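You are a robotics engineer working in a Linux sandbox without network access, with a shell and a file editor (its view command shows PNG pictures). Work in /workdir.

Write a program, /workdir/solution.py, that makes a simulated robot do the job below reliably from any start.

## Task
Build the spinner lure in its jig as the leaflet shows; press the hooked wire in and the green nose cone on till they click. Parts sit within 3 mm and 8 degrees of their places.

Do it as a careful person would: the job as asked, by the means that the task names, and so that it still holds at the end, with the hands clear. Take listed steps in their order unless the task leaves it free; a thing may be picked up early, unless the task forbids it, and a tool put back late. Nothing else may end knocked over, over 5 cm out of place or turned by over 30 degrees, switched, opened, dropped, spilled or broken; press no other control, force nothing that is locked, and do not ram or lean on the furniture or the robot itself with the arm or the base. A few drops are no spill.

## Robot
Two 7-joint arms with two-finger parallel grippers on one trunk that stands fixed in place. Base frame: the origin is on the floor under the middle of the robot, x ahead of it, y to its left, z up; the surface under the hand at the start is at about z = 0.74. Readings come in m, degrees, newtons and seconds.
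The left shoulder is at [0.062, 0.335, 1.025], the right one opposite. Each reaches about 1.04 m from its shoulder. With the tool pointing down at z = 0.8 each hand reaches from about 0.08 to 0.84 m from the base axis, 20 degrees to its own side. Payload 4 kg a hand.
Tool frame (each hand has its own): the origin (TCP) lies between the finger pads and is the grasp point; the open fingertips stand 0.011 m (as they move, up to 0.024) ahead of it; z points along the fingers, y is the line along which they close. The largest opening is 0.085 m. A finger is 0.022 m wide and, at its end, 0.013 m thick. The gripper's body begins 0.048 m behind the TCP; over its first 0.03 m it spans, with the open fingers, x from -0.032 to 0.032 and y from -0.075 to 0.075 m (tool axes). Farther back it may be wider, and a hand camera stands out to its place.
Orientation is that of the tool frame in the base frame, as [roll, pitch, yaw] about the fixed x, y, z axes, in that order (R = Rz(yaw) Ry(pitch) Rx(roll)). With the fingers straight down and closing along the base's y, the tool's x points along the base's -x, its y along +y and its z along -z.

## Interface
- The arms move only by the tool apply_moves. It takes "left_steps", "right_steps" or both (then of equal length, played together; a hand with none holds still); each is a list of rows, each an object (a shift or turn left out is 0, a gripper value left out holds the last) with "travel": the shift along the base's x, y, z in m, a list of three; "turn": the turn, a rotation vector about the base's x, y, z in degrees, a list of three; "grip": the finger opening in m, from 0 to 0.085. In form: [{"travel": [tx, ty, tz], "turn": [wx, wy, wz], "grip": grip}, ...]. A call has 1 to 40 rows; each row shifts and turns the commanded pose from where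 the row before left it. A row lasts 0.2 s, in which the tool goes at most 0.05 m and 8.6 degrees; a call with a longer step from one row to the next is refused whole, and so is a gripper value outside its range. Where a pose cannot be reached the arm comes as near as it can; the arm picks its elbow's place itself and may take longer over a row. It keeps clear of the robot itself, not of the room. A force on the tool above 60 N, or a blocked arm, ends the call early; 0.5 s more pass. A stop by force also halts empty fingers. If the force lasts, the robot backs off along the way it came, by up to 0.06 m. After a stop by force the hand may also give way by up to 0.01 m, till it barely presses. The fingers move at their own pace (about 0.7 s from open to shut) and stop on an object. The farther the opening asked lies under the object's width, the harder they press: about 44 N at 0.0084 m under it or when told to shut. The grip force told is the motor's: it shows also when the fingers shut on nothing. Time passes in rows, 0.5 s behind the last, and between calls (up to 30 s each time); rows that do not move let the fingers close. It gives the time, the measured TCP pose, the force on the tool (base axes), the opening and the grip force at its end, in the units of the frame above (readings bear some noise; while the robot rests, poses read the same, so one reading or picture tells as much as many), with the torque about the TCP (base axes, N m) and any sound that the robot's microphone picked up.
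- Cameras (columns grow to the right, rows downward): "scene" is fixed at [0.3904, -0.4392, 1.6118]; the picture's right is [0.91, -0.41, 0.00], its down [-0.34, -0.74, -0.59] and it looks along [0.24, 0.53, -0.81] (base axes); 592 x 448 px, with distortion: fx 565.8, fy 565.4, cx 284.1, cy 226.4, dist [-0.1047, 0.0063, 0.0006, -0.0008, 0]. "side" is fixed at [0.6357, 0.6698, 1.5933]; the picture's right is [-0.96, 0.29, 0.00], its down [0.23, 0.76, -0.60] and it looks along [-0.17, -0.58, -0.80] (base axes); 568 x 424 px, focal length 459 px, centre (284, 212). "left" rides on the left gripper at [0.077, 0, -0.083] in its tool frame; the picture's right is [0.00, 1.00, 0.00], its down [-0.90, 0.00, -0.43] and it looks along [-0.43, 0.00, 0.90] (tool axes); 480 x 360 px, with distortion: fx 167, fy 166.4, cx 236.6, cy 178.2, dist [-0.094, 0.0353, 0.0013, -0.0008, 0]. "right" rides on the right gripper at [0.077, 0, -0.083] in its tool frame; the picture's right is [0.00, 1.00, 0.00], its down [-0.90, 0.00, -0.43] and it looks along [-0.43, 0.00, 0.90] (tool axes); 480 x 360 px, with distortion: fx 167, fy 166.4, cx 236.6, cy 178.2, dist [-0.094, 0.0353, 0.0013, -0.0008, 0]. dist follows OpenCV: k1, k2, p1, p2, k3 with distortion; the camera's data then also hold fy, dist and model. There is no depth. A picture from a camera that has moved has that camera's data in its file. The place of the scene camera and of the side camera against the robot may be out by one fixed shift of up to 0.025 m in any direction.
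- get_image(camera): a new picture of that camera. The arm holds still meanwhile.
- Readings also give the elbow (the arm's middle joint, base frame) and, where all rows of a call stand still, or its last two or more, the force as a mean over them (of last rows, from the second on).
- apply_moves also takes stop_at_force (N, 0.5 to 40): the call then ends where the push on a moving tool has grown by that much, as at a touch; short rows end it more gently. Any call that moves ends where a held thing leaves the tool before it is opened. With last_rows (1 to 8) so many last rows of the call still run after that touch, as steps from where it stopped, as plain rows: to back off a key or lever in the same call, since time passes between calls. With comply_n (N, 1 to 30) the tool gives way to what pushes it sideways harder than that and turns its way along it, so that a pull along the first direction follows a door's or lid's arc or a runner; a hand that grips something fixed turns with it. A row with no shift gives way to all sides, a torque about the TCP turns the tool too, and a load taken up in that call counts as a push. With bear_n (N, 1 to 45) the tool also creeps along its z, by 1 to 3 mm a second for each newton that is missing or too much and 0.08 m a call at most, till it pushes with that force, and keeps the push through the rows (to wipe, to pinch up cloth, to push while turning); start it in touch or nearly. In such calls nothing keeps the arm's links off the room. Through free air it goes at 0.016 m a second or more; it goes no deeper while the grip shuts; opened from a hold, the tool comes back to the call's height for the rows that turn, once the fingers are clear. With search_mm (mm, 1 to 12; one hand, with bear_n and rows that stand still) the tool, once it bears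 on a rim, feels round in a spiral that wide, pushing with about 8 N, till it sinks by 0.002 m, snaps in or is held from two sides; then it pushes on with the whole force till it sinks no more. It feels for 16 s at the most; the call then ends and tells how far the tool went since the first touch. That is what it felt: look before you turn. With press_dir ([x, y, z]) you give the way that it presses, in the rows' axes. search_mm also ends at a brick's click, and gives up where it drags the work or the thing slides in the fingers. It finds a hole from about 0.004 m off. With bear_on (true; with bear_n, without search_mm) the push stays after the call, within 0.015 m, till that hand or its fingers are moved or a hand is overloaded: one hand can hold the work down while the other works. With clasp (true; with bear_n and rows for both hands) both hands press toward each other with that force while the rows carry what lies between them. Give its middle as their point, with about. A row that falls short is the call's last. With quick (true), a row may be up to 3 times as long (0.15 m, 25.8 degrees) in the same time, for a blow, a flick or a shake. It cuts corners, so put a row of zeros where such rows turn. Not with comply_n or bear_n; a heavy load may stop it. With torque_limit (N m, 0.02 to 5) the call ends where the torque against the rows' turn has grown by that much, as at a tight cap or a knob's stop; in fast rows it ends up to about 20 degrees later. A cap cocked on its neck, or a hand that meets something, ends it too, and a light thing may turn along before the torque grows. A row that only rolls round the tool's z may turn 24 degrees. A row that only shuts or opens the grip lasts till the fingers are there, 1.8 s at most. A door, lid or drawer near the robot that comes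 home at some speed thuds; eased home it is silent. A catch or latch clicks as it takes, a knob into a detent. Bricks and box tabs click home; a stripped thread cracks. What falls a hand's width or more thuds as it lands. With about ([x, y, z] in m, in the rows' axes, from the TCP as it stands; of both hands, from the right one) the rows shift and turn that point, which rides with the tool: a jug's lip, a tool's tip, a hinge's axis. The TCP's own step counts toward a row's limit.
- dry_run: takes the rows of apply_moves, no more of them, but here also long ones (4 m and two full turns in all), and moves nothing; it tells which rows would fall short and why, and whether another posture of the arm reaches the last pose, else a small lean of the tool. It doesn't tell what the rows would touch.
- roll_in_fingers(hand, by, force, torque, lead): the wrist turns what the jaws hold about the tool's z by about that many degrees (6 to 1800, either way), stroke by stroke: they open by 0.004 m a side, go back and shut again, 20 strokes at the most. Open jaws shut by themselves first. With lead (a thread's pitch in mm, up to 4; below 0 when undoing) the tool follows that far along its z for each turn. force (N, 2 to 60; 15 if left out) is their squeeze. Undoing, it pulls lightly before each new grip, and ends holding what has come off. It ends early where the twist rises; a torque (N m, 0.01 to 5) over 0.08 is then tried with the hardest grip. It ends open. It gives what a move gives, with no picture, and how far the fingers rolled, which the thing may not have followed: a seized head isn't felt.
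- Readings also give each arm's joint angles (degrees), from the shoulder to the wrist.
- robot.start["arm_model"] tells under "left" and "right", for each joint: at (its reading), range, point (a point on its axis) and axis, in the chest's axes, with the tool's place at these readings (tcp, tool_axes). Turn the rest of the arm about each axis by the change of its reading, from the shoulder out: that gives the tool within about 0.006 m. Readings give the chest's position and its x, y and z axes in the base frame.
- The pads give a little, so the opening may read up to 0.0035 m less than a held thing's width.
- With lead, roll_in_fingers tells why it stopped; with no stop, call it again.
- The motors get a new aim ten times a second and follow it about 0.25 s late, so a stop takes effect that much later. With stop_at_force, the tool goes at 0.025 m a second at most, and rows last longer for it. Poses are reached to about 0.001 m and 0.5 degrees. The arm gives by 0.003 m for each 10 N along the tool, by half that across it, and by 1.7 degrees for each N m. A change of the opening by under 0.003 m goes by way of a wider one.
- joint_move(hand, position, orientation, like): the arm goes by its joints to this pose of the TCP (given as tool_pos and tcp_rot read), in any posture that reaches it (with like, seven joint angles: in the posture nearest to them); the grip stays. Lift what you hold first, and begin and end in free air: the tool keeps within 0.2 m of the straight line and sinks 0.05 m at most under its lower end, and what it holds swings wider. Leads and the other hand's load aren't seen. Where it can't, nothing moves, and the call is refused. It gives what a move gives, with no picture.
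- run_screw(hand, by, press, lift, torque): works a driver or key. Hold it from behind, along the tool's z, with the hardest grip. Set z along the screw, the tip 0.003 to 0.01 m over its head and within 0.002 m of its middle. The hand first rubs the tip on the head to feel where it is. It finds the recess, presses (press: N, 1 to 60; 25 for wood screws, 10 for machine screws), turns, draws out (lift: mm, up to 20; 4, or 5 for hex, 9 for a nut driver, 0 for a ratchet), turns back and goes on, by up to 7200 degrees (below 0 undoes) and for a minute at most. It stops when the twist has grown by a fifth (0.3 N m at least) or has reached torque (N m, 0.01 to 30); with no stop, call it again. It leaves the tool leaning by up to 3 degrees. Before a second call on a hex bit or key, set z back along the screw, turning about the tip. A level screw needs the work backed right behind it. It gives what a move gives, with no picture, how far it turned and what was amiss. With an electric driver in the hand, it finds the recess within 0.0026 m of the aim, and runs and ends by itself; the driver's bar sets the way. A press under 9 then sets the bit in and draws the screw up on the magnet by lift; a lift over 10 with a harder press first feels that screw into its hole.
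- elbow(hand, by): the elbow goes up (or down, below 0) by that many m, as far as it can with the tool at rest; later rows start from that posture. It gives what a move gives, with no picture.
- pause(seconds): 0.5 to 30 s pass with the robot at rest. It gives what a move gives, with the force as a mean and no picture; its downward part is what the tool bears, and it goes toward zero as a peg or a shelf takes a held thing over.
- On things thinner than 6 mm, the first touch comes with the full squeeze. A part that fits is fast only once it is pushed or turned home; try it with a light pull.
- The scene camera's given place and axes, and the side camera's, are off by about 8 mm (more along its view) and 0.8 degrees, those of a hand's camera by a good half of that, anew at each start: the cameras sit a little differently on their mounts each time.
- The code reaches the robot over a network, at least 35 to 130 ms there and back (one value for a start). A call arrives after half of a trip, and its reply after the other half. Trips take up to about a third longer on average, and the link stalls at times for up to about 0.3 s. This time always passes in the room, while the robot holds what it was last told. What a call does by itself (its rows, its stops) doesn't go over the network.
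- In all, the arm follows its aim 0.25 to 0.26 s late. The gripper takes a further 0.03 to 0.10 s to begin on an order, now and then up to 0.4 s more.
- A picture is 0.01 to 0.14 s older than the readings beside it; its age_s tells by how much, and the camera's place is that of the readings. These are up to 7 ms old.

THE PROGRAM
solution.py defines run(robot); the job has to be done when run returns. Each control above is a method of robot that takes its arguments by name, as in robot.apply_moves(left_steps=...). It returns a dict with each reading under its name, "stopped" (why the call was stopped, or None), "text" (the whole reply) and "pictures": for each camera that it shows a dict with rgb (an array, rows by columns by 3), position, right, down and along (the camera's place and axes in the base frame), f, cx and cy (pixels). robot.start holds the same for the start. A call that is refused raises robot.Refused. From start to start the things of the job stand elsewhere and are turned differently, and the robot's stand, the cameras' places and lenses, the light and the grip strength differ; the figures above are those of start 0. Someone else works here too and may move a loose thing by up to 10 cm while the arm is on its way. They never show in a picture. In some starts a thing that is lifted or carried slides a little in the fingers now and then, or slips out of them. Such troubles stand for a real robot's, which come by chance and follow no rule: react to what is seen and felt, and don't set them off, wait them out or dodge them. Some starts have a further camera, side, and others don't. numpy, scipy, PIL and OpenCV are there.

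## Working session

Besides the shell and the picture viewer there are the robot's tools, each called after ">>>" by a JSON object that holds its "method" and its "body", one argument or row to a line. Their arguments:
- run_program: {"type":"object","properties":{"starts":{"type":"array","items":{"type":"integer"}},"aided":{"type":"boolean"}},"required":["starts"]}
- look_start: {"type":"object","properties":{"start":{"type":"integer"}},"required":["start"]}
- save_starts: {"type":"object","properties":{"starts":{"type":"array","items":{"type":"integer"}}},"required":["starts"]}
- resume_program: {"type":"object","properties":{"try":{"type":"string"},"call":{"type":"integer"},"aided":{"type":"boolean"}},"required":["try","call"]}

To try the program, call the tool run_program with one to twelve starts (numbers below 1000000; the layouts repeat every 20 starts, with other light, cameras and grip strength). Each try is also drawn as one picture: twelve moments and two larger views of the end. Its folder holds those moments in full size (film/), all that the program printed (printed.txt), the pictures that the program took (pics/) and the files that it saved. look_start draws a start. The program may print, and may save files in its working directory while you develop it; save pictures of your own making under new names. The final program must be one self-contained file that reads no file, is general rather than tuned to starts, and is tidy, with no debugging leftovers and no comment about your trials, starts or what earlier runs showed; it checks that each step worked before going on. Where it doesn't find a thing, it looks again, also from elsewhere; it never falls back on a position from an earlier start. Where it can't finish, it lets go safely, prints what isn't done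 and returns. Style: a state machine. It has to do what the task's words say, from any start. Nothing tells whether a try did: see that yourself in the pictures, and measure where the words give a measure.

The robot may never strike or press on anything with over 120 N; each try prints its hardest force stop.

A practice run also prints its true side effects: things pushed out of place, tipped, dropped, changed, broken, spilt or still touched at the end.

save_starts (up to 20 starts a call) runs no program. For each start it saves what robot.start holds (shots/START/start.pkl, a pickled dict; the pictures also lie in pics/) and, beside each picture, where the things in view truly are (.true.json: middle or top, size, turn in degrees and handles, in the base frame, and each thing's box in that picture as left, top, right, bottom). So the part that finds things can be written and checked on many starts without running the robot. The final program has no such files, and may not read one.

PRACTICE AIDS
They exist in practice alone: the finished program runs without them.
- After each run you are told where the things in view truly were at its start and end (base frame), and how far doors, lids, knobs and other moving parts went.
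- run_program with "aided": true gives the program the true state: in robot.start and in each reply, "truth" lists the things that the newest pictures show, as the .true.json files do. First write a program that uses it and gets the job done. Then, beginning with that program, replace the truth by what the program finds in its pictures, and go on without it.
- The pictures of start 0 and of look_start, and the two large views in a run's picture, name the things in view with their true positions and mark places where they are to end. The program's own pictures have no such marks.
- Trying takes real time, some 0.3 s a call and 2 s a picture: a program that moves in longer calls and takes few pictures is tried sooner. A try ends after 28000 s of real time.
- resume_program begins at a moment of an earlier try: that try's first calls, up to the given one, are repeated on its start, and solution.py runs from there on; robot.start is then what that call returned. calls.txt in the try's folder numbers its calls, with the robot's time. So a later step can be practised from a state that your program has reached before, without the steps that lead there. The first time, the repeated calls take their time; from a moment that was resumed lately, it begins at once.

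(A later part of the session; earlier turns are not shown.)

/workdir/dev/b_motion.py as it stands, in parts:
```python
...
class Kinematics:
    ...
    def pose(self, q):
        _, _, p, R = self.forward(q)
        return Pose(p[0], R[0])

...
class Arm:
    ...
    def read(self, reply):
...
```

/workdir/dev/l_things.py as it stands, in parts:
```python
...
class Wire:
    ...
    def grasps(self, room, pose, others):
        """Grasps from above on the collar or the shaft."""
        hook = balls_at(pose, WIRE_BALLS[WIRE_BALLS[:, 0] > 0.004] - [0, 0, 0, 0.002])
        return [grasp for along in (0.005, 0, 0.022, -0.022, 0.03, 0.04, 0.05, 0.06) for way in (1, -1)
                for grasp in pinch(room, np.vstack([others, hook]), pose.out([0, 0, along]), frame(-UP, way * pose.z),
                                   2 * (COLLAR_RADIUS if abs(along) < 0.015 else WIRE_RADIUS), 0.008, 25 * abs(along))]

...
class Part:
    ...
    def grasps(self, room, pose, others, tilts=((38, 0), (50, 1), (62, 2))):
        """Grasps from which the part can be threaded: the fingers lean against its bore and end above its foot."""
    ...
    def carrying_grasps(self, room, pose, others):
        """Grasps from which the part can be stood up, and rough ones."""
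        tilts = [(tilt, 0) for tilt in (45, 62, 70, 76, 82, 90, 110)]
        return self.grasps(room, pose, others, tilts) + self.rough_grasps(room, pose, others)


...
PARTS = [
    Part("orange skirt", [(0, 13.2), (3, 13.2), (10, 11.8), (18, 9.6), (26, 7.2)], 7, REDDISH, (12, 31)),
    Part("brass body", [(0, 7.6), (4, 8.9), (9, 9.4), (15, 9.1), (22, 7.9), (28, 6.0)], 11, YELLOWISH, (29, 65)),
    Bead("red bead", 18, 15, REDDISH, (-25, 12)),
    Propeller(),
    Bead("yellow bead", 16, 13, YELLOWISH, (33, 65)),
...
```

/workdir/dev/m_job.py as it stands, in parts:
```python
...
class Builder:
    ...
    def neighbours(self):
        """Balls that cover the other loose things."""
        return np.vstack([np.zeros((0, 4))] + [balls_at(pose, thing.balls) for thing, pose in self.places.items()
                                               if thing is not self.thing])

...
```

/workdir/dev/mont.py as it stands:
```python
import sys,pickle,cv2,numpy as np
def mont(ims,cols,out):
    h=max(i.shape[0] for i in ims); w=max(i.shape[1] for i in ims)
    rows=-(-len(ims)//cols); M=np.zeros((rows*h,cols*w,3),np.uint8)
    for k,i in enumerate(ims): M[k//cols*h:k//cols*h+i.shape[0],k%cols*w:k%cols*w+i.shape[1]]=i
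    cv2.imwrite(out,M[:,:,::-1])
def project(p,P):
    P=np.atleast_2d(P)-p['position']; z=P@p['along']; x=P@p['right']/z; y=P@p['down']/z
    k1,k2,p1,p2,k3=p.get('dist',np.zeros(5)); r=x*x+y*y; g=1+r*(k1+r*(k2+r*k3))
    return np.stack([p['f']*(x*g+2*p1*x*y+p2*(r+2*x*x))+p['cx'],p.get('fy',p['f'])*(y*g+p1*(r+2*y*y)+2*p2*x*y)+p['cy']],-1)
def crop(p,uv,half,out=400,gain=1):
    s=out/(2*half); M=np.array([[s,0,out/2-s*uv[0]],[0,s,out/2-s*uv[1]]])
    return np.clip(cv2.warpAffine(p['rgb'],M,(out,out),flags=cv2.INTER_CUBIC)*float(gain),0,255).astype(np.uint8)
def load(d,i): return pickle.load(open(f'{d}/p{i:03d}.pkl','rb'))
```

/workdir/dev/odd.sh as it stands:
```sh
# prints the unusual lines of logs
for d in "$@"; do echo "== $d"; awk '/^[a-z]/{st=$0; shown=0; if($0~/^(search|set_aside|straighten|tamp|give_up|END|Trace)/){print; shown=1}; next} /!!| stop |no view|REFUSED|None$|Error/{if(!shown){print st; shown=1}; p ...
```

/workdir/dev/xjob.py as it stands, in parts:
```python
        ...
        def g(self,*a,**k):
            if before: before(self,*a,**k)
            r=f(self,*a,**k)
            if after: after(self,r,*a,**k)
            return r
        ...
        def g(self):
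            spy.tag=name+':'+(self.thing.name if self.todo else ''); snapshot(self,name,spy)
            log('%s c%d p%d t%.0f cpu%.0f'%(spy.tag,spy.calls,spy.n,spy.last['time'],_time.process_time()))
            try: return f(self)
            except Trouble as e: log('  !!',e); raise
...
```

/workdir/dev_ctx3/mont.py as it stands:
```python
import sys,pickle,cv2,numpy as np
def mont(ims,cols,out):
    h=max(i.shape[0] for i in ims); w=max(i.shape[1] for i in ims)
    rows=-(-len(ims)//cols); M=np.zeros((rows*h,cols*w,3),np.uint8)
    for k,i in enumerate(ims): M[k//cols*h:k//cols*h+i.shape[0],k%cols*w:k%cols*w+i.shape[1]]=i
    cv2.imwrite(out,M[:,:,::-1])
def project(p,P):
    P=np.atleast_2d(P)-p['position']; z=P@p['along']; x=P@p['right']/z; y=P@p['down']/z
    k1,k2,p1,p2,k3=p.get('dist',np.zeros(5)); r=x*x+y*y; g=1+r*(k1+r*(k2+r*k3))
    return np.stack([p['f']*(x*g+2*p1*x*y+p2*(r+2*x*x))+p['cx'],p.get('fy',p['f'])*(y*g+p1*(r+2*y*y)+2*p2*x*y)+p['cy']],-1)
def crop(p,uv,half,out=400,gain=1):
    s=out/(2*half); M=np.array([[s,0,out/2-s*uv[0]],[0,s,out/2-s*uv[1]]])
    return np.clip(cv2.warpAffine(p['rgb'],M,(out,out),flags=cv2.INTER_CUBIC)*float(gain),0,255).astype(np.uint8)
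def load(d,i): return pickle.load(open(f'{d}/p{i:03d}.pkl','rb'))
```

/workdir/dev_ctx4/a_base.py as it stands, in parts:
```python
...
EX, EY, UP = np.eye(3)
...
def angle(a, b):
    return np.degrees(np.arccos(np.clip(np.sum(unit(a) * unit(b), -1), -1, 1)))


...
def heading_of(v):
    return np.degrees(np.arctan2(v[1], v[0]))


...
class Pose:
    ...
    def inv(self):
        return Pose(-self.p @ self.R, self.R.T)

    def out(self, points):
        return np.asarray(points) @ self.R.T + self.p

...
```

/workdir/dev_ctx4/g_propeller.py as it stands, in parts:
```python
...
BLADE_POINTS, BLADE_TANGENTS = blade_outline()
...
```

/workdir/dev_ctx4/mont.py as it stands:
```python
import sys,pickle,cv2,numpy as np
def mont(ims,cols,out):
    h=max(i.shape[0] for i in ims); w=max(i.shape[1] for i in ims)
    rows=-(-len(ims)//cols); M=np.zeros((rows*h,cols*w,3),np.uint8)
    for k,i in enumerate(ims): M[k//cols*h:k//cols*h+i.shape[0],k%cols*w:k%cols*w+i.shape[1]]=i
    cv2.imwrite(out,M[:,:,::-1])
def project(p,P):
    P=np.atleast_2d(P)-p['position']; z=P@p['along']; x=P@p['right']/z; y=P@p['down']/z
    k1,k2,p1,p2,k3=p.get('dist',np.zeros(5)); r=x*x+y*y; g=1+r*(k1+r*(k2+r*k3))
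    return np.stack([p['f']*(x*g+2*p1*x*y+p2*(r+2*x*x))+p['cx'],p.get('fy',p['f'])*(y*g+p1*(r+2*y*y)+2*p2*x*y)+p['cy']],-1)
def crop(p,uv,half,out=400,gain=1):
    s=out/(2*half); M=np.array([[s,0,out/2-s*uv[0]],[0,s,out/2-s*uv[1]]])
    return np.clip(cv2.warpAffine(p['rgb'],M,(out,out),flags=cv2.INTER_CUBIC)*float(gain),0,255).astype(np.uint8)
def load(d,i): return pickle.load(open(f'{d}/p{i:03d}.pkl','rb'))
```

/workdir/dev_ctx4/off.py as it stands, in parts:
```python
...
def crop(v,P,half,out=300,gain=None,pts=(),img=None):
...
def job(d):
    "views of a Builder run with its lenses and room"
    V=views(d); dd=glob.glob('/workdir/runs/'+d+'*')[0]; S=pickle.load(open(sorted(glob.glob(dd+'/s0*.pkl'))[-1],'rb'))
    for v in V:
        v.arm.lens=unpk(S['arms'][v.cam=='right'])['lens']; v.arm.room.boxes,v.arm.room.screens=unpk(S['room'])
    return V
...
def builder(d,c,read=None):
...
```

>>> {"method": "run_program", "body": {
  "starts": [20,45,47,48,49,44],
  "aided": true
}}

```text
start 20: the program ran to its end; ended at 763 s after 440 calls; force stops 0; side effects: none; picture: runs/020_start20/film.png
truly, at the start (base frame, m): lure skirt middle [0.514, 0.304, 0.762], turned -109.0 degrees; brass lure body middle [0.547, 0.376, 0.763], turned 143.0 degrees; red bead middle [0.463, 0.431, 0.747], turned 52.0 degrees; lure propeller middle [0.577, 0.426, 0.747], turned -157.0 degrees; yellow bead middle [0.542, 0.058, 0.746], turned -83.0 degrees; hooked wire middle [0.404, 0.323, 0.75], turned 66.0 degrees; nose cone middle [0.669, 0.253, 0.754], turned -156.0 degrees; lure parts board middle [0.52, 0.245, 0.761], turned -90.0 degrees; lure jig middle [0.51, -0.115, 0.766], turned -90.0 degrees
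truly, at the end (base frame, m): lure skirt middle [0.51, -0.102, 0.837], turned -107.0 degrees; brass lure body middle [0.511, -0.101, 0.864], turned 79.0 degrees; red bead middle [0.511, -0.102, 0.885], turned 51.0 degrees; lure propeller middle [0.511, -0.102, 0.9], turned -87.0 degrees; yellow bead middle [0.511, -0.102, 0.913], turned -68.0 degrees; hooked wire middle [0.511, -0.112, 0.843], turned -89.0 degrees; nose cone middle [0.511, -0.101, 0.935], turned 92.0 degrees; yellow beaded hook middle [0.427, -0.408, 0.756], turned -82.0 degrees; blue beaded hook middle [0.512, -0.425, 0.756], turned -96.0 degrees; yellow rig braid middle [0.441, -0.513, 0.75]; rig parts board middle [0.52, -0.525, 0.747], turned -90.0 degrees; red beaded hook middle [0.609, -0.412, 0.756], turned -76.0 degrees; yellow lead weight middle [0.446, -0.597, 0.757], turned -104.0 degrees; red rig braid middle [0.608, -0.519, 0.75]; lure jig middle [0.511, -0.114, 0.766], turned -89.0 degrees; lure parts board middle [0.52, 0.245, 0.761], turned -90.0 degrees
The hooked wire is in place.
The orange skirt is in place.
The brass body is in place.
The red bead is in place.
Setback: the left arm was stopped: stopped (left hand): the held thing left the tool; the commanded pose is now the measured one.
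The propeller is in place.
The yellow bead is in place.
The nose cone is in place.
The lure is built.

start 45: the program ran to its end; ended at 936 s after 525 calls; force stops 0; side effects: none; picture: runs/020_start45/film.png
truly, at the start (base frame, m): lure skirt middle [0.312, 0.182, 0.762], turned -126.0 degrees; brass lure body middle [0.536, -0.003, 0.754], turned 161.0 degrees; red bead middle [0.562, 0.155, 0.747], turned -139.0 degrees; lure propeller middle [0.453, 0.021, 0.747], turned 157.0 degrees; yellow bead middle [0.338, 0.395, 0.746], turned -105.0 degrees; hooked wire middle [0.515, 0.374, 0.743], turned 85.0 degrees; nose cone middle [0.378, 0.081, 0.763], turned -142.0 degrees; lure parts board middle [0.42, 0.195, 0.761], turned -90.0 degrees; lure jig middle [0.41, -0.165, 0.766], turned -90.0 degrees; lure leaflet middle [0.738, 0.035, 0.873], turned -78.0 degrees
truly, at the end (base frame, m): lure skirt middle [0.41, -0.152, 0.837], turned -66.0 degrees; brass lure body middle [0.411, -0.152, 0.864], turned 172.0 degrees; red bead middle [0.41, -0.152, 0.885], turned -168.0 degrees; lure propeller middle [0.411, -0.152, 0.9], turned -85.0 degrees; yellow bead middle [0.41, -0.152, 0.913], turned -75.0 degrees; hooked wire middle [0.41, -0.163, 0.843], turned -91.0 degrees; nose cone middle [0.41, -0.152, 0.935], turned -89.0 degrees; blue beaded hook middle [0.412, -0.476, 0.756], turned -96.0 degrees; yellow beaded hook middle [0.327, -0.458, 0.756], turned -82.0 degrees; red beaded hook middle [0.509, -0.462, 0.756], turned -76.0 degrees; yellow rig braid middle [0.34, -0.563, 0.75]; blue rig braid middle [0.42, -0.578, 0.75]; rig parts board middle [0.42, -0.575, 0.747], turned -90.0 degrees; yellow lead weight middle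 [0.346, -0.647, 0.757], turned -104.0 degrees; lure jig middle [0.41, -0.165, 0.766], turned -90.0 degrees; lure parts board middle [0.418, 0.195, 0.761], turned -91.0 degrees
The hooked wire is in place.
The orange skirt is in place.
The brass body is in place.
The red bead is in place.
Setback: the fingers have no way to the propeller.
Setback: the fingers have no way to the propeller.
Setback: the fingers have no way to the propeller.
Setback: the fingers have no way to the propeller.
Setback: the fingers have no way to the propeller.
Setback: the left hand has no proper hold of the propeller.
The propeller is in place.
The yellow bead is in place.
The nose cone is in place.
The lure is built.

start 47: the program ran to its end; ended at 662 s after 364 calls; force stops 0; side effects: none; picture: runs/020_start47/film.png
truly, at the start (base frame, m): lure skirt middle [0.66, 0.365, 0.753], turned -12.0 degrees; brass lure body middle [0.684, 0.184, 0.754], turned 88.0 degrees; red bead middle [0.504, 0.23, 0.756], turned 83.0 degrees; lure propeller middle [0.525, 0.052, 0.756], turned 43.0 degrees; yellow bead middle [0.488, 0.144, 0.755], turned 120.0 degrees; hooked wire middle [0.495, 0.349, 0.75], turned -174.0 degrees; nose cone middle [0.392, 0.043, 0.754], turned -1.0 degrees; lure jig middle [0.51, -0.165, 0.766], turned -90.0 degrees; lure parts board middle [0.52, 0.195, 0.761], turned -90.0 degrees; lure leaflet middle [0.802, -0.103, 0.873], turned -86.0 degrees
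truly, at the end (base frame, m): lure skirt middle [0.51, -0.152, 0.837], turned -12.0 degrees; brass lure body middle [0.51, -0.152, 0.864], turned 76.0 degrees; red bead middle [0.51, -0.151, 0.885], turned 100.0 degrees; lure propeller middle [0.51, -0.152, 0.9], turned 88.0 degrees; yellow bead middle [0.511, -0.152, 0.913], turned 136.0 degrees; hooked wire middle [0.51, -0.162, 0.843], turned -89.0 degrees; nose cone middle [0.51, -0.151, 0.935], turned 89.0 degrees; yellow beaded hook middle [0.427, -0.458, 0.756], turned -82.0 degrees; blue beaded hook middle [0.512, -0.475, 0.756], turned -96.0 degrees; yellow rig braid middle [0.441, -0.563, 0.75]; rig parts board middle [0.52, -0.575, 0.747], turned -90.0 degrees; red beaded hook middle [0.609, -0.462, 0.756], turned -76.0 degrees; yellow lead weight middle [0.446, -0.647, 0.757], turned -104.0 degrees; red rig braid middle [0.608, -0.569, 0.75]; lure jig middle [0.51, -0.165, 0.766], turned -90.0 degrees; lure parts board middle [0.52, 0.195, 0.761], turned -90.0 degrees
The hooked wire is in place.
The orange skirt is in place.
The brass body is in place.
The red bead is in place.
The propeller is in place.
The yellow bead is in place.
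The nose cone is in place.
The lure is built.

start 48: the program ran to its end; ended at 1131 s after 545 calls; force stops 0; side effects: none; picture: runs/020_start48/film.png
truly, at the start (base frame, m): lure skirt middle [0.34, 0.19, 0.753], turned 151.0 degrees; brass lure body middle [0.405, 0.428, 0.754], turned 18.0 degrees; red bead middle [0.616, 0.301, 0.747], turned -142.0 degrees; lure propeller middle [0.353, 0.235, 0.749], turned 14.0 degrees; yellow bead middle [0.45, 0.363, 0.755], turned 30.0 degrees; hooked wire middle [0.35, 0.143, 0.747], turned -26.0 degrees; nose cone middle [0.329, 0.378, 0.754], turned 136.0 degrees; lure jig middle [0.46, -0.115, 0.766], turned -90.0 degrees; lure parts board middle [0.47, 0.245, 0.761], turned -90.0 degrees; lure leaflet middle [0.76, -0.021, 0.873], turned -86.0 degrees
truly, at the end (base frame, m): lure skirt middle [0.46, -0.102, 0.837], turned -130.0 degrees; brass lure body middle [0.46, -0.102, 0.864], turned 15.0 degrees; red bead middle [0.46, -0.102, 0.886], turned -154.0 degrees; lure propeller middle [0.533, 0.159, 0.756], turned -3.0 degrees; yellow bead middle [0.45, 0.363, 0.755], turned 30.0 degrees; hooked wire middle [0.46, -0.113, 0.843], turned -89.0 degrees; nose cone middle [0.329, 0.378, 0.754], turned 136.0 degrees; lure parts board middle [0.47, 0.245, 0.761], turned -90.0 degrees; yellow beaded hook middle [0.377, -0.408, 0.756], turned -82.0 degrees; blue beaded hook middle [0.462, -0.425, 0.756], turned -96.0 degrees; yellow rig braid middle [0.391, -0.513, 0.75]; red beaded hook middle [0.559, -0.412, 0.756], turned -76.0 degrees; rig parts board middle [0.47, -0.525, 0.747], turned -90.0 degrees; lure leaflet middle [0.76, -0.021, 0.873], turned -86.0 degrees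; yellow lead weight middle [0.396, -0.597, 0.757], turned -104.0 degrees; red rig braid middle [0.558, -0.519, 0.75]
Setback: the hooked wire has left the left hand.
The hooked wire is in place.
The orange skirt is in place.
The brass body is in place.
The red bead is in place.
Setback: the left hand has no proper hold of the propeller.
Setback: the left hand has no proper hold of the propeller.
Setback: the propeller no longer lies where it was seen.
Setback: the propeller no longer lies where it was seen.
Setback: the left hand has no proper hold of the propeller.
Setback: the left hand has no proper hold of the propeller.
Setback: the left hand has no proper hold of the propeller.
Setback: the left hand has no proper hold of the propeller.
Setback: the left hand has no proper hold of the propeller.
Setback: the propeller no longer lies where it was seen.
Setback: the fingers have no way to the propeller.
Not done: fitting the propeller, fitting the yellow bead, fitting the nose cone.

start 49: the program ran to its end; ended at 673 s after 401 calls; force stops 0; side effects: none; picture: runs/020_start49/film.png
truly, at the start (base frame, m): lure skirt middle [0.299, -0.059, 0.758], turned -157.0 degrees; brass lure body middle [0.294, 0.087, 0.754], turned -107.0 degrees; red bead middle [0.391, 0.061, 0.756], turned -81.0 degrees; lure propeller middle [0.41, 0.213, 0.749], turned -102.0 degrees; yellow bead middle [0.552, 0.088, 0.746], turned -175.0 degrees; hooked wire middle [0.334, 0.235, 0.745], turned 171.0 degrees; nose cone middle [0.469, 0.241, 0.754], turned 158.0 degrees; lure jig middle [0.41, -0.315, 0.766], turned -90.0 degrees; lure parts board middle [0.42, 0.045, 0.761], turned -90.0 degrees; lure leaflet middle [0.77, -0.14, 0.873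], turned -90.0 degrees
truly, at the end (base frame, m): lure skirt middle [0.41, -0.301, 0.837], turned -73.0 degrees; brass lure body middle [0.41, -0.302, 0.864], turned -32.0 degrees; red bead middle [0.41, -0.301, 0.885], turned -36.0 degrees; lure propeller middle [0.41, -0.302, 0.9], turned -89.0 degrees; yellow bead middle [0.41, -0.302, 0.913], turned -114.0 degrees; hooked wire middle [0.41, -0.313, 0.843], turned -90.0 degrees; nose cone middle [0.41, -0.302, 0.935], turned -93.0 degrees; blue beaded hook middle [0.413, -0.626, 0.756], turned -96.0 degrees; yellow beaded hook middle [0.327, -0.608, 0.756], turned -82.0 degrees; red beaded hook middle [0.509, -0.612, 0.756], turned -76.0 degrees; yellow rig braid middle [0.341, -0.713, 0.75]; blue rig braid middle [0.421, -0.728, 0.75]; rig parts board middle [0.42, -0.725, 0.747], turned -90.0 degrees; red rig braid middle [0.508, -0.719, 0.75]; yellow lead weight middle [0.346, -0.797, 0.757], turned -104.0 degrees; lure jig middle [0.41, -0.315, 0.766], turned -90.0 degrees
The hooked wire is in place.
The orange skirt is in place.
The brass body is in place.
The red bead is in place.
Setback: the left hand has no proper hold of the propeller.
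The propeller is in place.
The yellow bead is in place.
The nose cone is in place.
The lure is built.

start 44: the program ran to its end; ended at 758 s after 434 calls; force stops 0; side effects: none; picture: runs/020_start44/film.png
truly, at the start (base frame, m): lure skirt middle [0.568, 0.236, 0.753], turned -2.0 degrees; brass lure body middle [0.364, 0.116, 0.763], turned -128.0 degrees; red bead middle [0.426, 0.162, 0.756], turned 111.0 degrees; lure propeller middle [0.27, 0.312, 0.747], turned 83.0 degrees; yellow bead middle [0.492, 0.082, 0.755], turned -22.0 degrees; hooked wire middle [0.52, 0.322, 0.751], turned -116.0 degrees; nose cone middle [0.62, 0.093, 0.754], turned 43.0 degrees; lure parts board middle [0.42, 0.195, 0.761], turned -90.0 degrees; lure jig middle [0.41, -0.165, 0.766], turned -90.0 degrees; lure leaflet middle [0.798, 0.029, 0.873], turned -87.0 degrees
truly, at the end (base frame, m): lure skirt middle [0.411, -0.152, 0.837], turned -2.0 degrees; brass lure body middle [0.411, -0.152, 0.864], turned -77.0 degrees; red bead middle [0.411, -0.152, 0.885], turned 125.0 degrees; lure propeller middle [0.411, -0.152, 0.9], turned 90.0 degrees; yellow bead middle [0.411, -0.152, 0.913], turned -5.0 degrees; hooked wire middle [0.41, -0.163, 0.843], turned -92.0 degrees; nose cone middle [0.411, -0.152, 0.935], turned -92.0 degrees; blue beaded hook middle [0.412, -0.476, 0.756], turned -96.0 degrees; yellow beaded hook middle [0.327, -0.458, 0.756], turned -82.0 degrees; red beaded hook middle [0.509, -0.462, 0.756], turned -76.0 degrees; yellow rig braid middle [0.34, -0.563, 0.75]; blue rig braid middle [0.42, -0.578, 0.75]; rig parts board middle [0.42, -0.575, 0.747], turned -90.0 degrees; red rig braid middle [0.508,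 -0.569, 0.75]; yellow lead weight middle [0.346, -0.647, 0.757], turned -104.0 degrees; lure jig middle [0.41, -0.165, 0.766], turned -90.0 degrees
The hooked wire is in place.
Setback: the fingers met something over the orange skirt.
Setback: the fingers met something over the orange skirt.
The orange skirt is in place.
The brass body is in place.
The red bead is in place.
Setback: the propeller is not to be seen in the left hand.
The propeller is in place.
The yellow bead is in place.
The nose cone is in place.
The lure is built.
```

```bash
cd /workdir/runs; for s in 48 45; do echo == $s; awk '/^locate:propeller/{p=1} /^locate:yellow/{p=0} p' 020_start$s/log.txt | sed 's/ cpu[0-9]*//' | grep -v '^recover\|^locate\|^pick' | cut -c1-140 | head -70; done
```

```text
== 48
  at [-0.8 -0.2 -0.2] yaw 0 tilt 29/33 pick
set_aside:propeller c272 p56 t519
  grasp cost 3.5 open 27/11 head 14 tilt 0 [20.9 -0.  16.6]
  !! the left hand has no proper hold of the propeller
  at [ 0.2  0.7 -0.4] yaw 0 tilt 28/33 pick
set_aside:propeller c299 p60 t581
  grasp cost 3.2 open 27/11 head 13 tilt 0 [21.  -0.  16.8]
  !! the left hand has no proper hold of the propeller
  at [-0.8  0.4 -0. ] yaw -0 tilt 28/33 pick
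set_aside:propeller c326 p64 t642
  grasp cost 3.3 open 27/11 head 12 tilt 0 [21.   0.  16.4]
  !! the propeller no longer lies where it was seen
  at [-0.5  0.5 -0.3] yaw -0 tilt 27/33 pick
set_aside:propeller c344 p68 t693
  grasp cost 3.0 open 27/11 head 12 tilt 0 [21.  -0.  16.7]
  !! the propeller no longer lies where it was seen
  at [-0.7  0.1 -0.8] yaw 0 tilt 34/33 pick
set_aside:propeller c362 p72 t742
  grasp cost 4.4 open 26/10 head 12 tilt 0 [20.9 -0.  17.2]
  !! the left hand has no proper hold of the propeller
  at [-0.6 -0.4 -0.2] yaw -0 tilt 30/33 pick
set_aside:propeller c389 p76 t802
  grasp cost 3.5 open 27/11 head 12 tilt 0 [20.9  0.  16.6]
  !! the left hand has no proper hold of the propeller
    l stop  short 1.9 F [ 0.4 -0.2 -0.1] load [450.3 175.6 757.7] 
  laid [ 0.3 -3.4  1.7] yaw -2 tilt 29/85 lean 29
  at [-0.   0.4 -1.1] yaw -2 tilt 77/85 pick
set_aside:propeller c418 p80 t865
  grasp cost 15.8 open 28/12 head 20 tilt 0 [-20.9  -0.   19.8]
  !! the left hand has no proper hold of the propeller
    l stop  short 1.6 F [0.3 0.2 0.8] load [449.3 181.  784.5] in row 2 (left hand): the held thing left the tool; the commanded pose is now
    l stop  short 8.2 F [0.4 1.2 0.3] load [450.1 174.4 765.4] 
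  laid [ 2.1 -5.6  9.4] yaw -26 tilt 77/85 lean 77
  at [ 2.1 -5.6  9.4] yaw -26 tilt 77/85 search
search:propeller c443 p83 t913
  places(3) prop [ 0.4 -1.1  0.6] yaw 0 tilt 10/85
  at [ 1.6 -0.1  2.7] yaw -2 tilt 31/85 pick
set_aside:propeller c456 p89 t942
  grasp cost 3.0 open 29/13 head 44 tilt 0 [19.7  0.  23.1]
  !! the left hand has no proper hold of the propeller
    l stop  short 8.8 F [ 0.5 -0.9  0.3] load [529.7 174.8 764.3] 
  laid [-0.3 -3.2  8.3] yaw -2 tilt 25/85 lean 25
  at [-0.5  0.8  2.7] yaw 1 tilt 66/85 pick
set_aside:propeller c487 p93 t1002
  grasp cost 8.5 open 73/57 head 112 tilt 10 [-9.5  0.  17.6]
  !! the left hand has no proper hold of the propeller
    l stop  short 21.6 F [ 0.9 -0.5 -0.1] load [530.4 179.  766.2] in row 2 (left hand): the held thing left the tool; the commanded pose is
    l stop  short 1.6 F [ 0.1 -0.5  0.1] load [510.7 155.4 756.8] 
  laid [-22.3  -3.6   0.8] yaw -27 tilt 15/95 lean 15
  at [-22.3  -3.6   0.8] yaw -27 tilt 15/95 search
search:propeller c517 p96 t1074
  places(3) prop [ 1.1 -0.8 -6.7] yaw -4 tilt 10/95
  at [ 0.5 -0.2 -4. ] yaw -2 tilt 38/95 pick
set_aside:propeller c533 p102 t1107
  grasp cost 6.8 open 34/18 head -5 tilt 0 [-20.8   0.   22.6]
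  !! the propeller no longer lies where it was seen
  at [ 0.   0.2 -4.4] yaw -0 tilt 11/95 pick
set_aside:propeller c544 p105 t1131
  !! the fingers have no way to the propeller
give_up:propeller c544 p105 t1131
END t1131 calls 544 pics 105 {'get_image': (105, 65), 'joint_move': (213, 463), 'apply_moves': (226, 245)}
== 45
  at [-0.6 -0.  -0.7] yaw 0 tilt 85/85 pick
set_aside:propeller c237 p48 t436
  !! the fingers have no way to the propeller
  at [-0.5 -0.2 -0.2] yaw -1 tilt 86/85 pick
set_aside:propeller c247 p51 t465
  !! the fingers have no way to the propeller
  at [-0.5 -0.2 -0.2] yaw -1 tilt 86/85 search
search:propeller c254 p53 t486
  places(3) prop [-1.  -2.5  2. ] yaw -7 tilt 11/85
  at [ 0.2 -0.1  1.5] yaw -4 tilt 33/85 pick
set_aside:propeller c271 p59 t515
  !! the fingers have no way to the propeller
  at [-0.1  0.9 -0.1] yaw -3 tilt 16/85 pick
set_aside:propeller c281 p62 t539
  !! the fingers have no way to the propeller
  at [-0.3  0.3 -0.8] yaw -4 tilt 31/85 pick
set_aside:propeller c291 p65 t561
  !! the fingers have no way to the propeller
  at [-0.5 -0.7 -2.1] yaw -3 tilt 56/85 pick
set_aside:propeller c301 p68 t583
  grasp cost 14.3 open 11/4 head 154 tilt 0 [21.   0.  20.7]
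  gap 0.9 [ 0.3 -0.2 -0.1]
  laid [-0.2  4.1  0.7] yaw -6 tilt 56/85 lean 56
  at [-0.4 -0.5  0.1] yaw 0 tilt 87/85 pick
set_aside:propeller c334 p72 t631
  grasp cost 7.0 open 73/57 head -84 tilt 5 [-8.5  0.  16.6]
  !! the left hand has no proper hold of the propeller
  at [  9.8 -13.5   0.1] yaw -20 tilt 87/95 search
search:propeller c356 p75 t665
  places(3) prop [ 0.5  0.3 -0.1] yaw -3 tilt 59/95
  at [ 0.7 -0.4  0.9] yaw 0 tilt 79/95 pick
set_aside:propeller c375 p81 t698
  grasp cost 6.7 open 73/57 head 116 tilt 5 [-8.1  0.  16.2]
  gap 56.4 [ 1.1 -0.3 -0.6]
    l stop  short 2.9 F [-0.7 -0.7  0.1] load [379.3 265.3 758.2] 
  laid [0.3 5.3 2.2] yaw 3 tilt 27/180 lean 27
  at [-0.8  0.   0. ] yaw 1 tilt 0/180 pick
  grasp cost 0.1 open 28/12 head 168 tilt 38 [-7.5 -0.  20.2]
  gap 12.4 [0.3 0.7 0. ]
thread:propeller c412 p85 t773
  shaft 3 [ 0.3 -0.7 -0. ] dir 1.4 tilt 0.0 roll 0
  load(3) [ 0.5 -1.8  0.7] yaw -3 tilt 0/180 moved [ 1.8 -0.2 -0. ] [-2.  0.  3.] gap 12.4
    felt [ 411.4 -154.   901. ] [-1.9  1.7  1.9] ('stopped in row 1 (left hand): it sank and bears again, or is held from two sides; the com
slide_down:propeller c431 p88 t805
check:propeller c434 p88 t808
  seated [-0.3 -0.6 -0.1] yaw -1 tilt 0/180 [-0.2  0.4 -0. ]
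  TRUE [0.411, -0.152, 0.9] -85.0 180 jig [0.41, -0.165] -90.0
next_thing:propeller c436 p90 t808
```

```bash
cd /workdir/runs; for s in 49 44 20; do echo == $s; awk '/^locate:propeller/{p=1} /^locate:yellow/{p=0} p' 020_start$s/log.txt | sed 's/ cpu[0-9]*//' | grep -v '^recover' | cut -c1-140 | head -40; done; awk '/^locate:orange/{p=1} /^locate:brass/{p=0} p' 020_start44/log.txt | cut -c1-140; awk '/^locate:hook/{p=1} /^insert/{p=0} p' 020_start48/log.txt | cut -c1-140
```

```text
== 49
locate:propeller c230 p46 t419
  at [ 0.1  0.  -0.1] yaw 0 tilt 28/31 pick
pick:propeller c242 p49 t438
set_aside:propeller c242 p49 t438
  grasp cost 3.2 open 27/11 head -102 tilt 0 [20.9 -0.  16.4]
  !! the left hand has no proper hold of the propeller
locate:propeller c256 p50 t461
  at [ 0.1  0.1 -0.7] yaw -0 tilt 29/31 pick
pick:propeller c265 p53 t479
  grasp cost 8.7 open 73/57 head -11 tilt 12 [-10.1   0.   18.2]
  gap 56.1 [ 0.4 -0.5  0.1]
thread:propeller c279 p54 t497
    no view right [ 0.41  -0.302  0.931] [44. 56. 68.]
  shaft 2 [ 0.3 -0.8  0. ] dir -0.1 tilt 0.0 roll -0
  load(2) [-0.3  0.4 -0.2] yaw -1 tilt 0/4 moved [-1.  -0.2 -0.7] [ 0. -0. -0.] gap 56.1
    felt [ 409.7 -301.8  899.7] [-0.2  0.5  2. ] ('stopped in row 1 (left hand): it sank and bears again, or is held from two sides; the com
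slide_down:propeller c296 p56 t524
check:propeller c299 p56 t527
  seated [-0.1  1.   1. ] yaw -2 tilt 0/0 [-1.8 -0.4  0.9]
  TRUE [0.41, -0.302, 0.9] -89.0 0 jig [0.41, -0.315] -90.0
next_thing:propeller c301 p58 t527
== 44
locate:propeller c262 p50 t469
  at [0.  0.4 0. ] yaw 0 tilt 0/0 pick
pick:propeller c269 p52 t486
  grasp cost 0.0 open 28/12 head -97 tilt 38 [-7.3 -0.  20. ]
  gap 12.4 [ 0.8 -0.3  0.4]
thread:propeller c277 p53 t499
  shaft 3 [ 1.1 -1.1 -0. ] dir 2.3 tilt 0.0 roll 0
  !! the propeller is not to be seen in the left hand
    l stop  short 1.2 F [-0.2  0.   0.4] load [360.3  84.8 756.2] 
  laid [ 0.3 -0.2  0.2] yaw 0 tilt 3/0 lean 3
locate:propeller c301 p56 t542
  at [-0.2 -0.1  0. ] yaw -0 tilt 0/0 pick
pick:propeller c307 p58 t554
  grasp cost 0.1 open 28/12 head -140 tilt 38 [-7.5  0.  20.2]
  gap 12.7 [0.  0.9 0.2]
thread:propeller c318 p59 t571
  shaft 3 [ 1.  -0.7 -0. ] dir 2.2 tilt 0.0 roll 0
  load(3) [-0.4  0.1 -1.4] yaw 1 tilt 0/0 moved [-1.6 -0.1 -0. ] [ 1.  0. -1.] gap 12.7
    felt [ 411.2 -151.3  898.9] [-0.1  1.3 -1.1] ('stopped in row 1 (left hand): it sank and bears again, or is held from two sides; the com
slide_down:propeller c337 p62 t601
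check:propeller c340 p62 t604
  seated [ 0.1 -1.2 -0.6] yaw 1 tilt 0/0 [ 0.6  0.1 -0.6]
  TRUE [0.411, -0.152, 0.9] 89.0 0 jig [0.41, -0.165] -90.0
next_thing:propeller c342 p64 t604
== 20
locate:propeller c241 p45 t441
  at [-0.2  0.1  0. ] yaw -1 tilt 0/0 pick
pick:propeller c248 p47 t451
  grasp cost 8.2 open 73/57 head -68 tilt 50 [-9.9 -0.  18. ]
  gap 56.7 [-0.5 -0.4  0.4]
thread:propeller c260 p48 t468
  !! the left arm was stopped: stopped (left hand): the held thing left the tool; the commanded pose is now the measured one
locate:propeller c265 p48 t483
  at [ -2.9 -58.7 147.9] yaw 46 tilt 4/0 search
search:propeller c270 p50 t491
  places(3) prop [0.1 0.7 0.4] yaw -0 tilt 5/0
locate:propeller c277 p53 t506
  at [-0.3  0.1  0. ] yaw -0 tilt 0/0 pick
pick:propeller c283 p55 t517
  grasp cost 0.1 open 28/12 head 9 tilt 38 [-7.5  0.  20.2]
  gap 12.3 [0.  0.8 0.1]
thread:propeller c299 p56 t547
  shaft 3 [ 0.8 -0.  -0. ] dir 0.4 tilt 0.0 roll 0
  load(3) [ 0.1  0.3 -1.6] yaw -2 tilt 12/0 moved [-0.7  0.   1.6] [5. 9. 5.] gap 12.3
    felt [ 510.4 -101.1  923.4] [ 0.4 -0.2 -0.9] ('stopped in row 1 (left hand): it sank and bears again, or is held from two sides; the com
slide_down:propeller c318 p59 t586
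    l stop  short 21.3 F [-0.2  0.  -0.8] load [ 510.6 -101.1  923. ] 
    l stop  short 20.8 F [-0.3  0.7 -0.7] load [ 510.6 -101.2  922.3] 
    l stop  short 20.0 F [-0.5  0.3 -1.3] load [ 510.7 -100.8  921.4] 
    l stop  short 17.8 F [ 0.3  0.2 -1.3] load [ 510.5 -101.   919.3] 
check:propeller c325 p59 t594
  seated [-0.3 -0.7 -1. ] yaw -1 tilt 0/0 [ 0.7 -0.1 -1. ]
straighten:propeller c327 p61 t594
  grasp cost 0.0 open 28/12 head -79 tilt 38 [-6.9  0.  19.6]
  gap 12.6 [0.  0.  0.3]
check:propeller c344 p62 t621
  seated [-0.   0.7  2.2] yaw -1 tilt 0/0 [-0.7  0.3  2.2]
  TRUE [0.511, -0.102, 0.9] -87.0 0 jig [0.511, -0.114] -89.0
next_thing:propeller c346 p64 t621
locate:orange skirt c96 p20 t202 cpu47
  at [-0.3  0.1  0. ] tilt 0/0 pick
pick:orange skirt c106 p22 t217 cpu49
  grasp cost 0.0 open 42/26 head -90 tilt 38 [-3.6 -0.  14.6]
    l stop  short 3.6 F [1.3 0.2 1. ] load None 
  !! the fingers met something over the orange skirt
recover:orange skirt c117 p23 t233 cpu51
locate:orange skirt c121 p23 t240 cpu51
  at [-0.4 -0.1  0. ] tilt 0/0 pick
pick:orange skirt c127 p25 t251 cpu53
  grasp cost 0.0 open 42/26 head -90 tilt 38 [-3.6 -0.  14.6]
    l stop  short 2.7 F [0.3 0.2 0. ] load None 
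  !! the fingers met something over the orange skirt
recover:orange skirt c135 p26 t265 cpu56
locate:orange skirt c139 p26 t273 cpu56
  at [-0.4  0.1  0. ] tilt 0/0 pick
pick:orange skirt c145 p28 t284 cpu57
  grasp cost 0.0 open 42/26 head -90 tilt 38 [-3.6 -0.  14.6]
  gap 26.0 [ 0.2 -0.1 -0.9]
thread:orange skirt c157 p29 t300 cpu59
  shaft 3 [ 1.  -0.5 -0. ] dir 2.2 tilt 0.0 roll 0
  load(3) [ 0.4  0.3 -0.6] tilt 0/0 moved [-1.  -0.3  0.2] [ 0.  0. -0.] gap 26.0
    felt [ 410.6 -151.9  879.6] [-0.8  0.3  0.3] ('', None)
slide_down:orange skirt c172 p32 t328 cpu60
check:orange skirt c176 p32 t334 cpu60
  seated [-0.6 -0.2 -2.8] tilt 0/0 [-0.4 -0.5 -2.7]
  TRUE [0.411, -0.152, 0.837] -2.0 0 jig [0.41, -0.165] -90.0
next_thing:orange skirt c178 p34 t334 cpu60
locate:hooked wire c26 p12 t64 cpu33
  at [-0.   0.6  1.2] dir -0.0 tilt 0.2 roll -0 pick
pick:hooked wire c31 p14 t98 cpu34
  grasp cost 1.2 open 19/3 head -116 tilt 0 [-49.9  -0.   15.3]
  gap 3.0 [ 0.2 -0.1  0.7]
  !! the hooked wire has left the left hand
recover:hooked wire c44 p15 t123 cpu36
locate:hooked wire c48 p15 t131 cpu36
  at [ 0.2  0.6 52.4] dir -0.1 tilt 0.2 roll 0 search
search:hooked wire c53 p17 t147 cpu38
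  places(3) hook [-1.2  0.3  4.8] dir -0.6 tilt -2.7 roll 2
locate:hooked wire c60 p20 t162 cpu42
  at [-0.9  0.4  1.2] dir -0.7 tilt -0.2 roll 0 pick
pick:hooked wire c65 p22 t182 cpu44
  grasp cost 1.0 open 19/3 head -117 tilt 0 [-39.9  -0.   15.7]
  gap 2.7 [0.6 0.7 0.1]
hand_over:hooked wire c78 p23 t206 cpu45
    REFUSED joint_move left it found no way there; nothing moved
  load(3) [ 0.  -0.6 -0.9] dir -0.9 tilt -0.4 roll 0 moved [-0.1 -0.3  1.3] [0. 0. 0.] gap 2.7
  gap 2.7 [ 0.2  0.1 -0.4]
```

```bash
cd /workdir/dev; cat > /tmp/t3.py <<'EOF'
exec(open('off.py').read())
P=PARTS[3]; ims=[]
for run,c in (('020_start48',272),('020_start49',242),('020_start45',237)):
    b,T=builder(run,c); pose=b.places[P]; L=b.board.inv()@pose
    print(run,'in board',np.round(L.p*1000,1),'\n x',np.round(L.x,2),'y',np.round(L.y,2),'z',np.round(L.z,2),'tips',np.round(L.out([[.0283,0,0],[-.0283,0,0]])*1000))
    G=P.grasps(b.room,pose,b.neighbours()); print(' direct',[(round(g.cost,1),round(g.width*1000),round(heading_of(g.pose.x)),round(angle(g.pose.z,-UP))) for g in G])
    G=P.carrying_grasps(b.room,pose,b.neighbours()); print(' carry',[(round(g.cost,1),round(g.width*1000),round(heading_of(g.pose.x)),round(angle(g.pose.z,-UP))) for g in G])
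    V=[v for v in job(run) if v.tag=='locate:propeller'][:3]
    for v in V: ims.append(crop(v,pose.p,.04,330,pts=[pose.out(BLADE_POINTS)]))
mont(ims,3,'/workdir/v/a.png')
EOF
python3 /tmp/t3.py | sed 's/np.float64//g'
```

```text
020_start48 in board [-117.6  -10.2   -0.2] 
 x [0.97 0.25 0.08] y [-0.18  0.86 -0.48] z [-0.19  0.45  0.87] tips [[ -90.   -3.    2.]
 [-145.  -17.   -3.]]
 direct []
 carry [((0.3), 11, 14, 0), ((0.3), 11, -166, 0)]
020_start49 in board [ -9.6 167.8  -0.1] 
 x [ 0.21  0.97 -0.09] y [-0.86  0.22  0.46] z [ 0.47 -0.02  0.88] tips [[ -4. 195.  -3.]
 [-15. 140.   2.]]
 direct []
 carry [((0.4), 11, 78, 0), ((0.4), 11, -102, 0)]
020_start45 in board [  32.4 -174.    -2.7] 
 x [-0.92  0.39  0.02] y [-0.05 -0.08 -1.  ] z [-0.38 -0.92  0.09] tips [[   6. -163.   -2.]
 [  59. -185.   -3.]]
 direct []
 carry []
```

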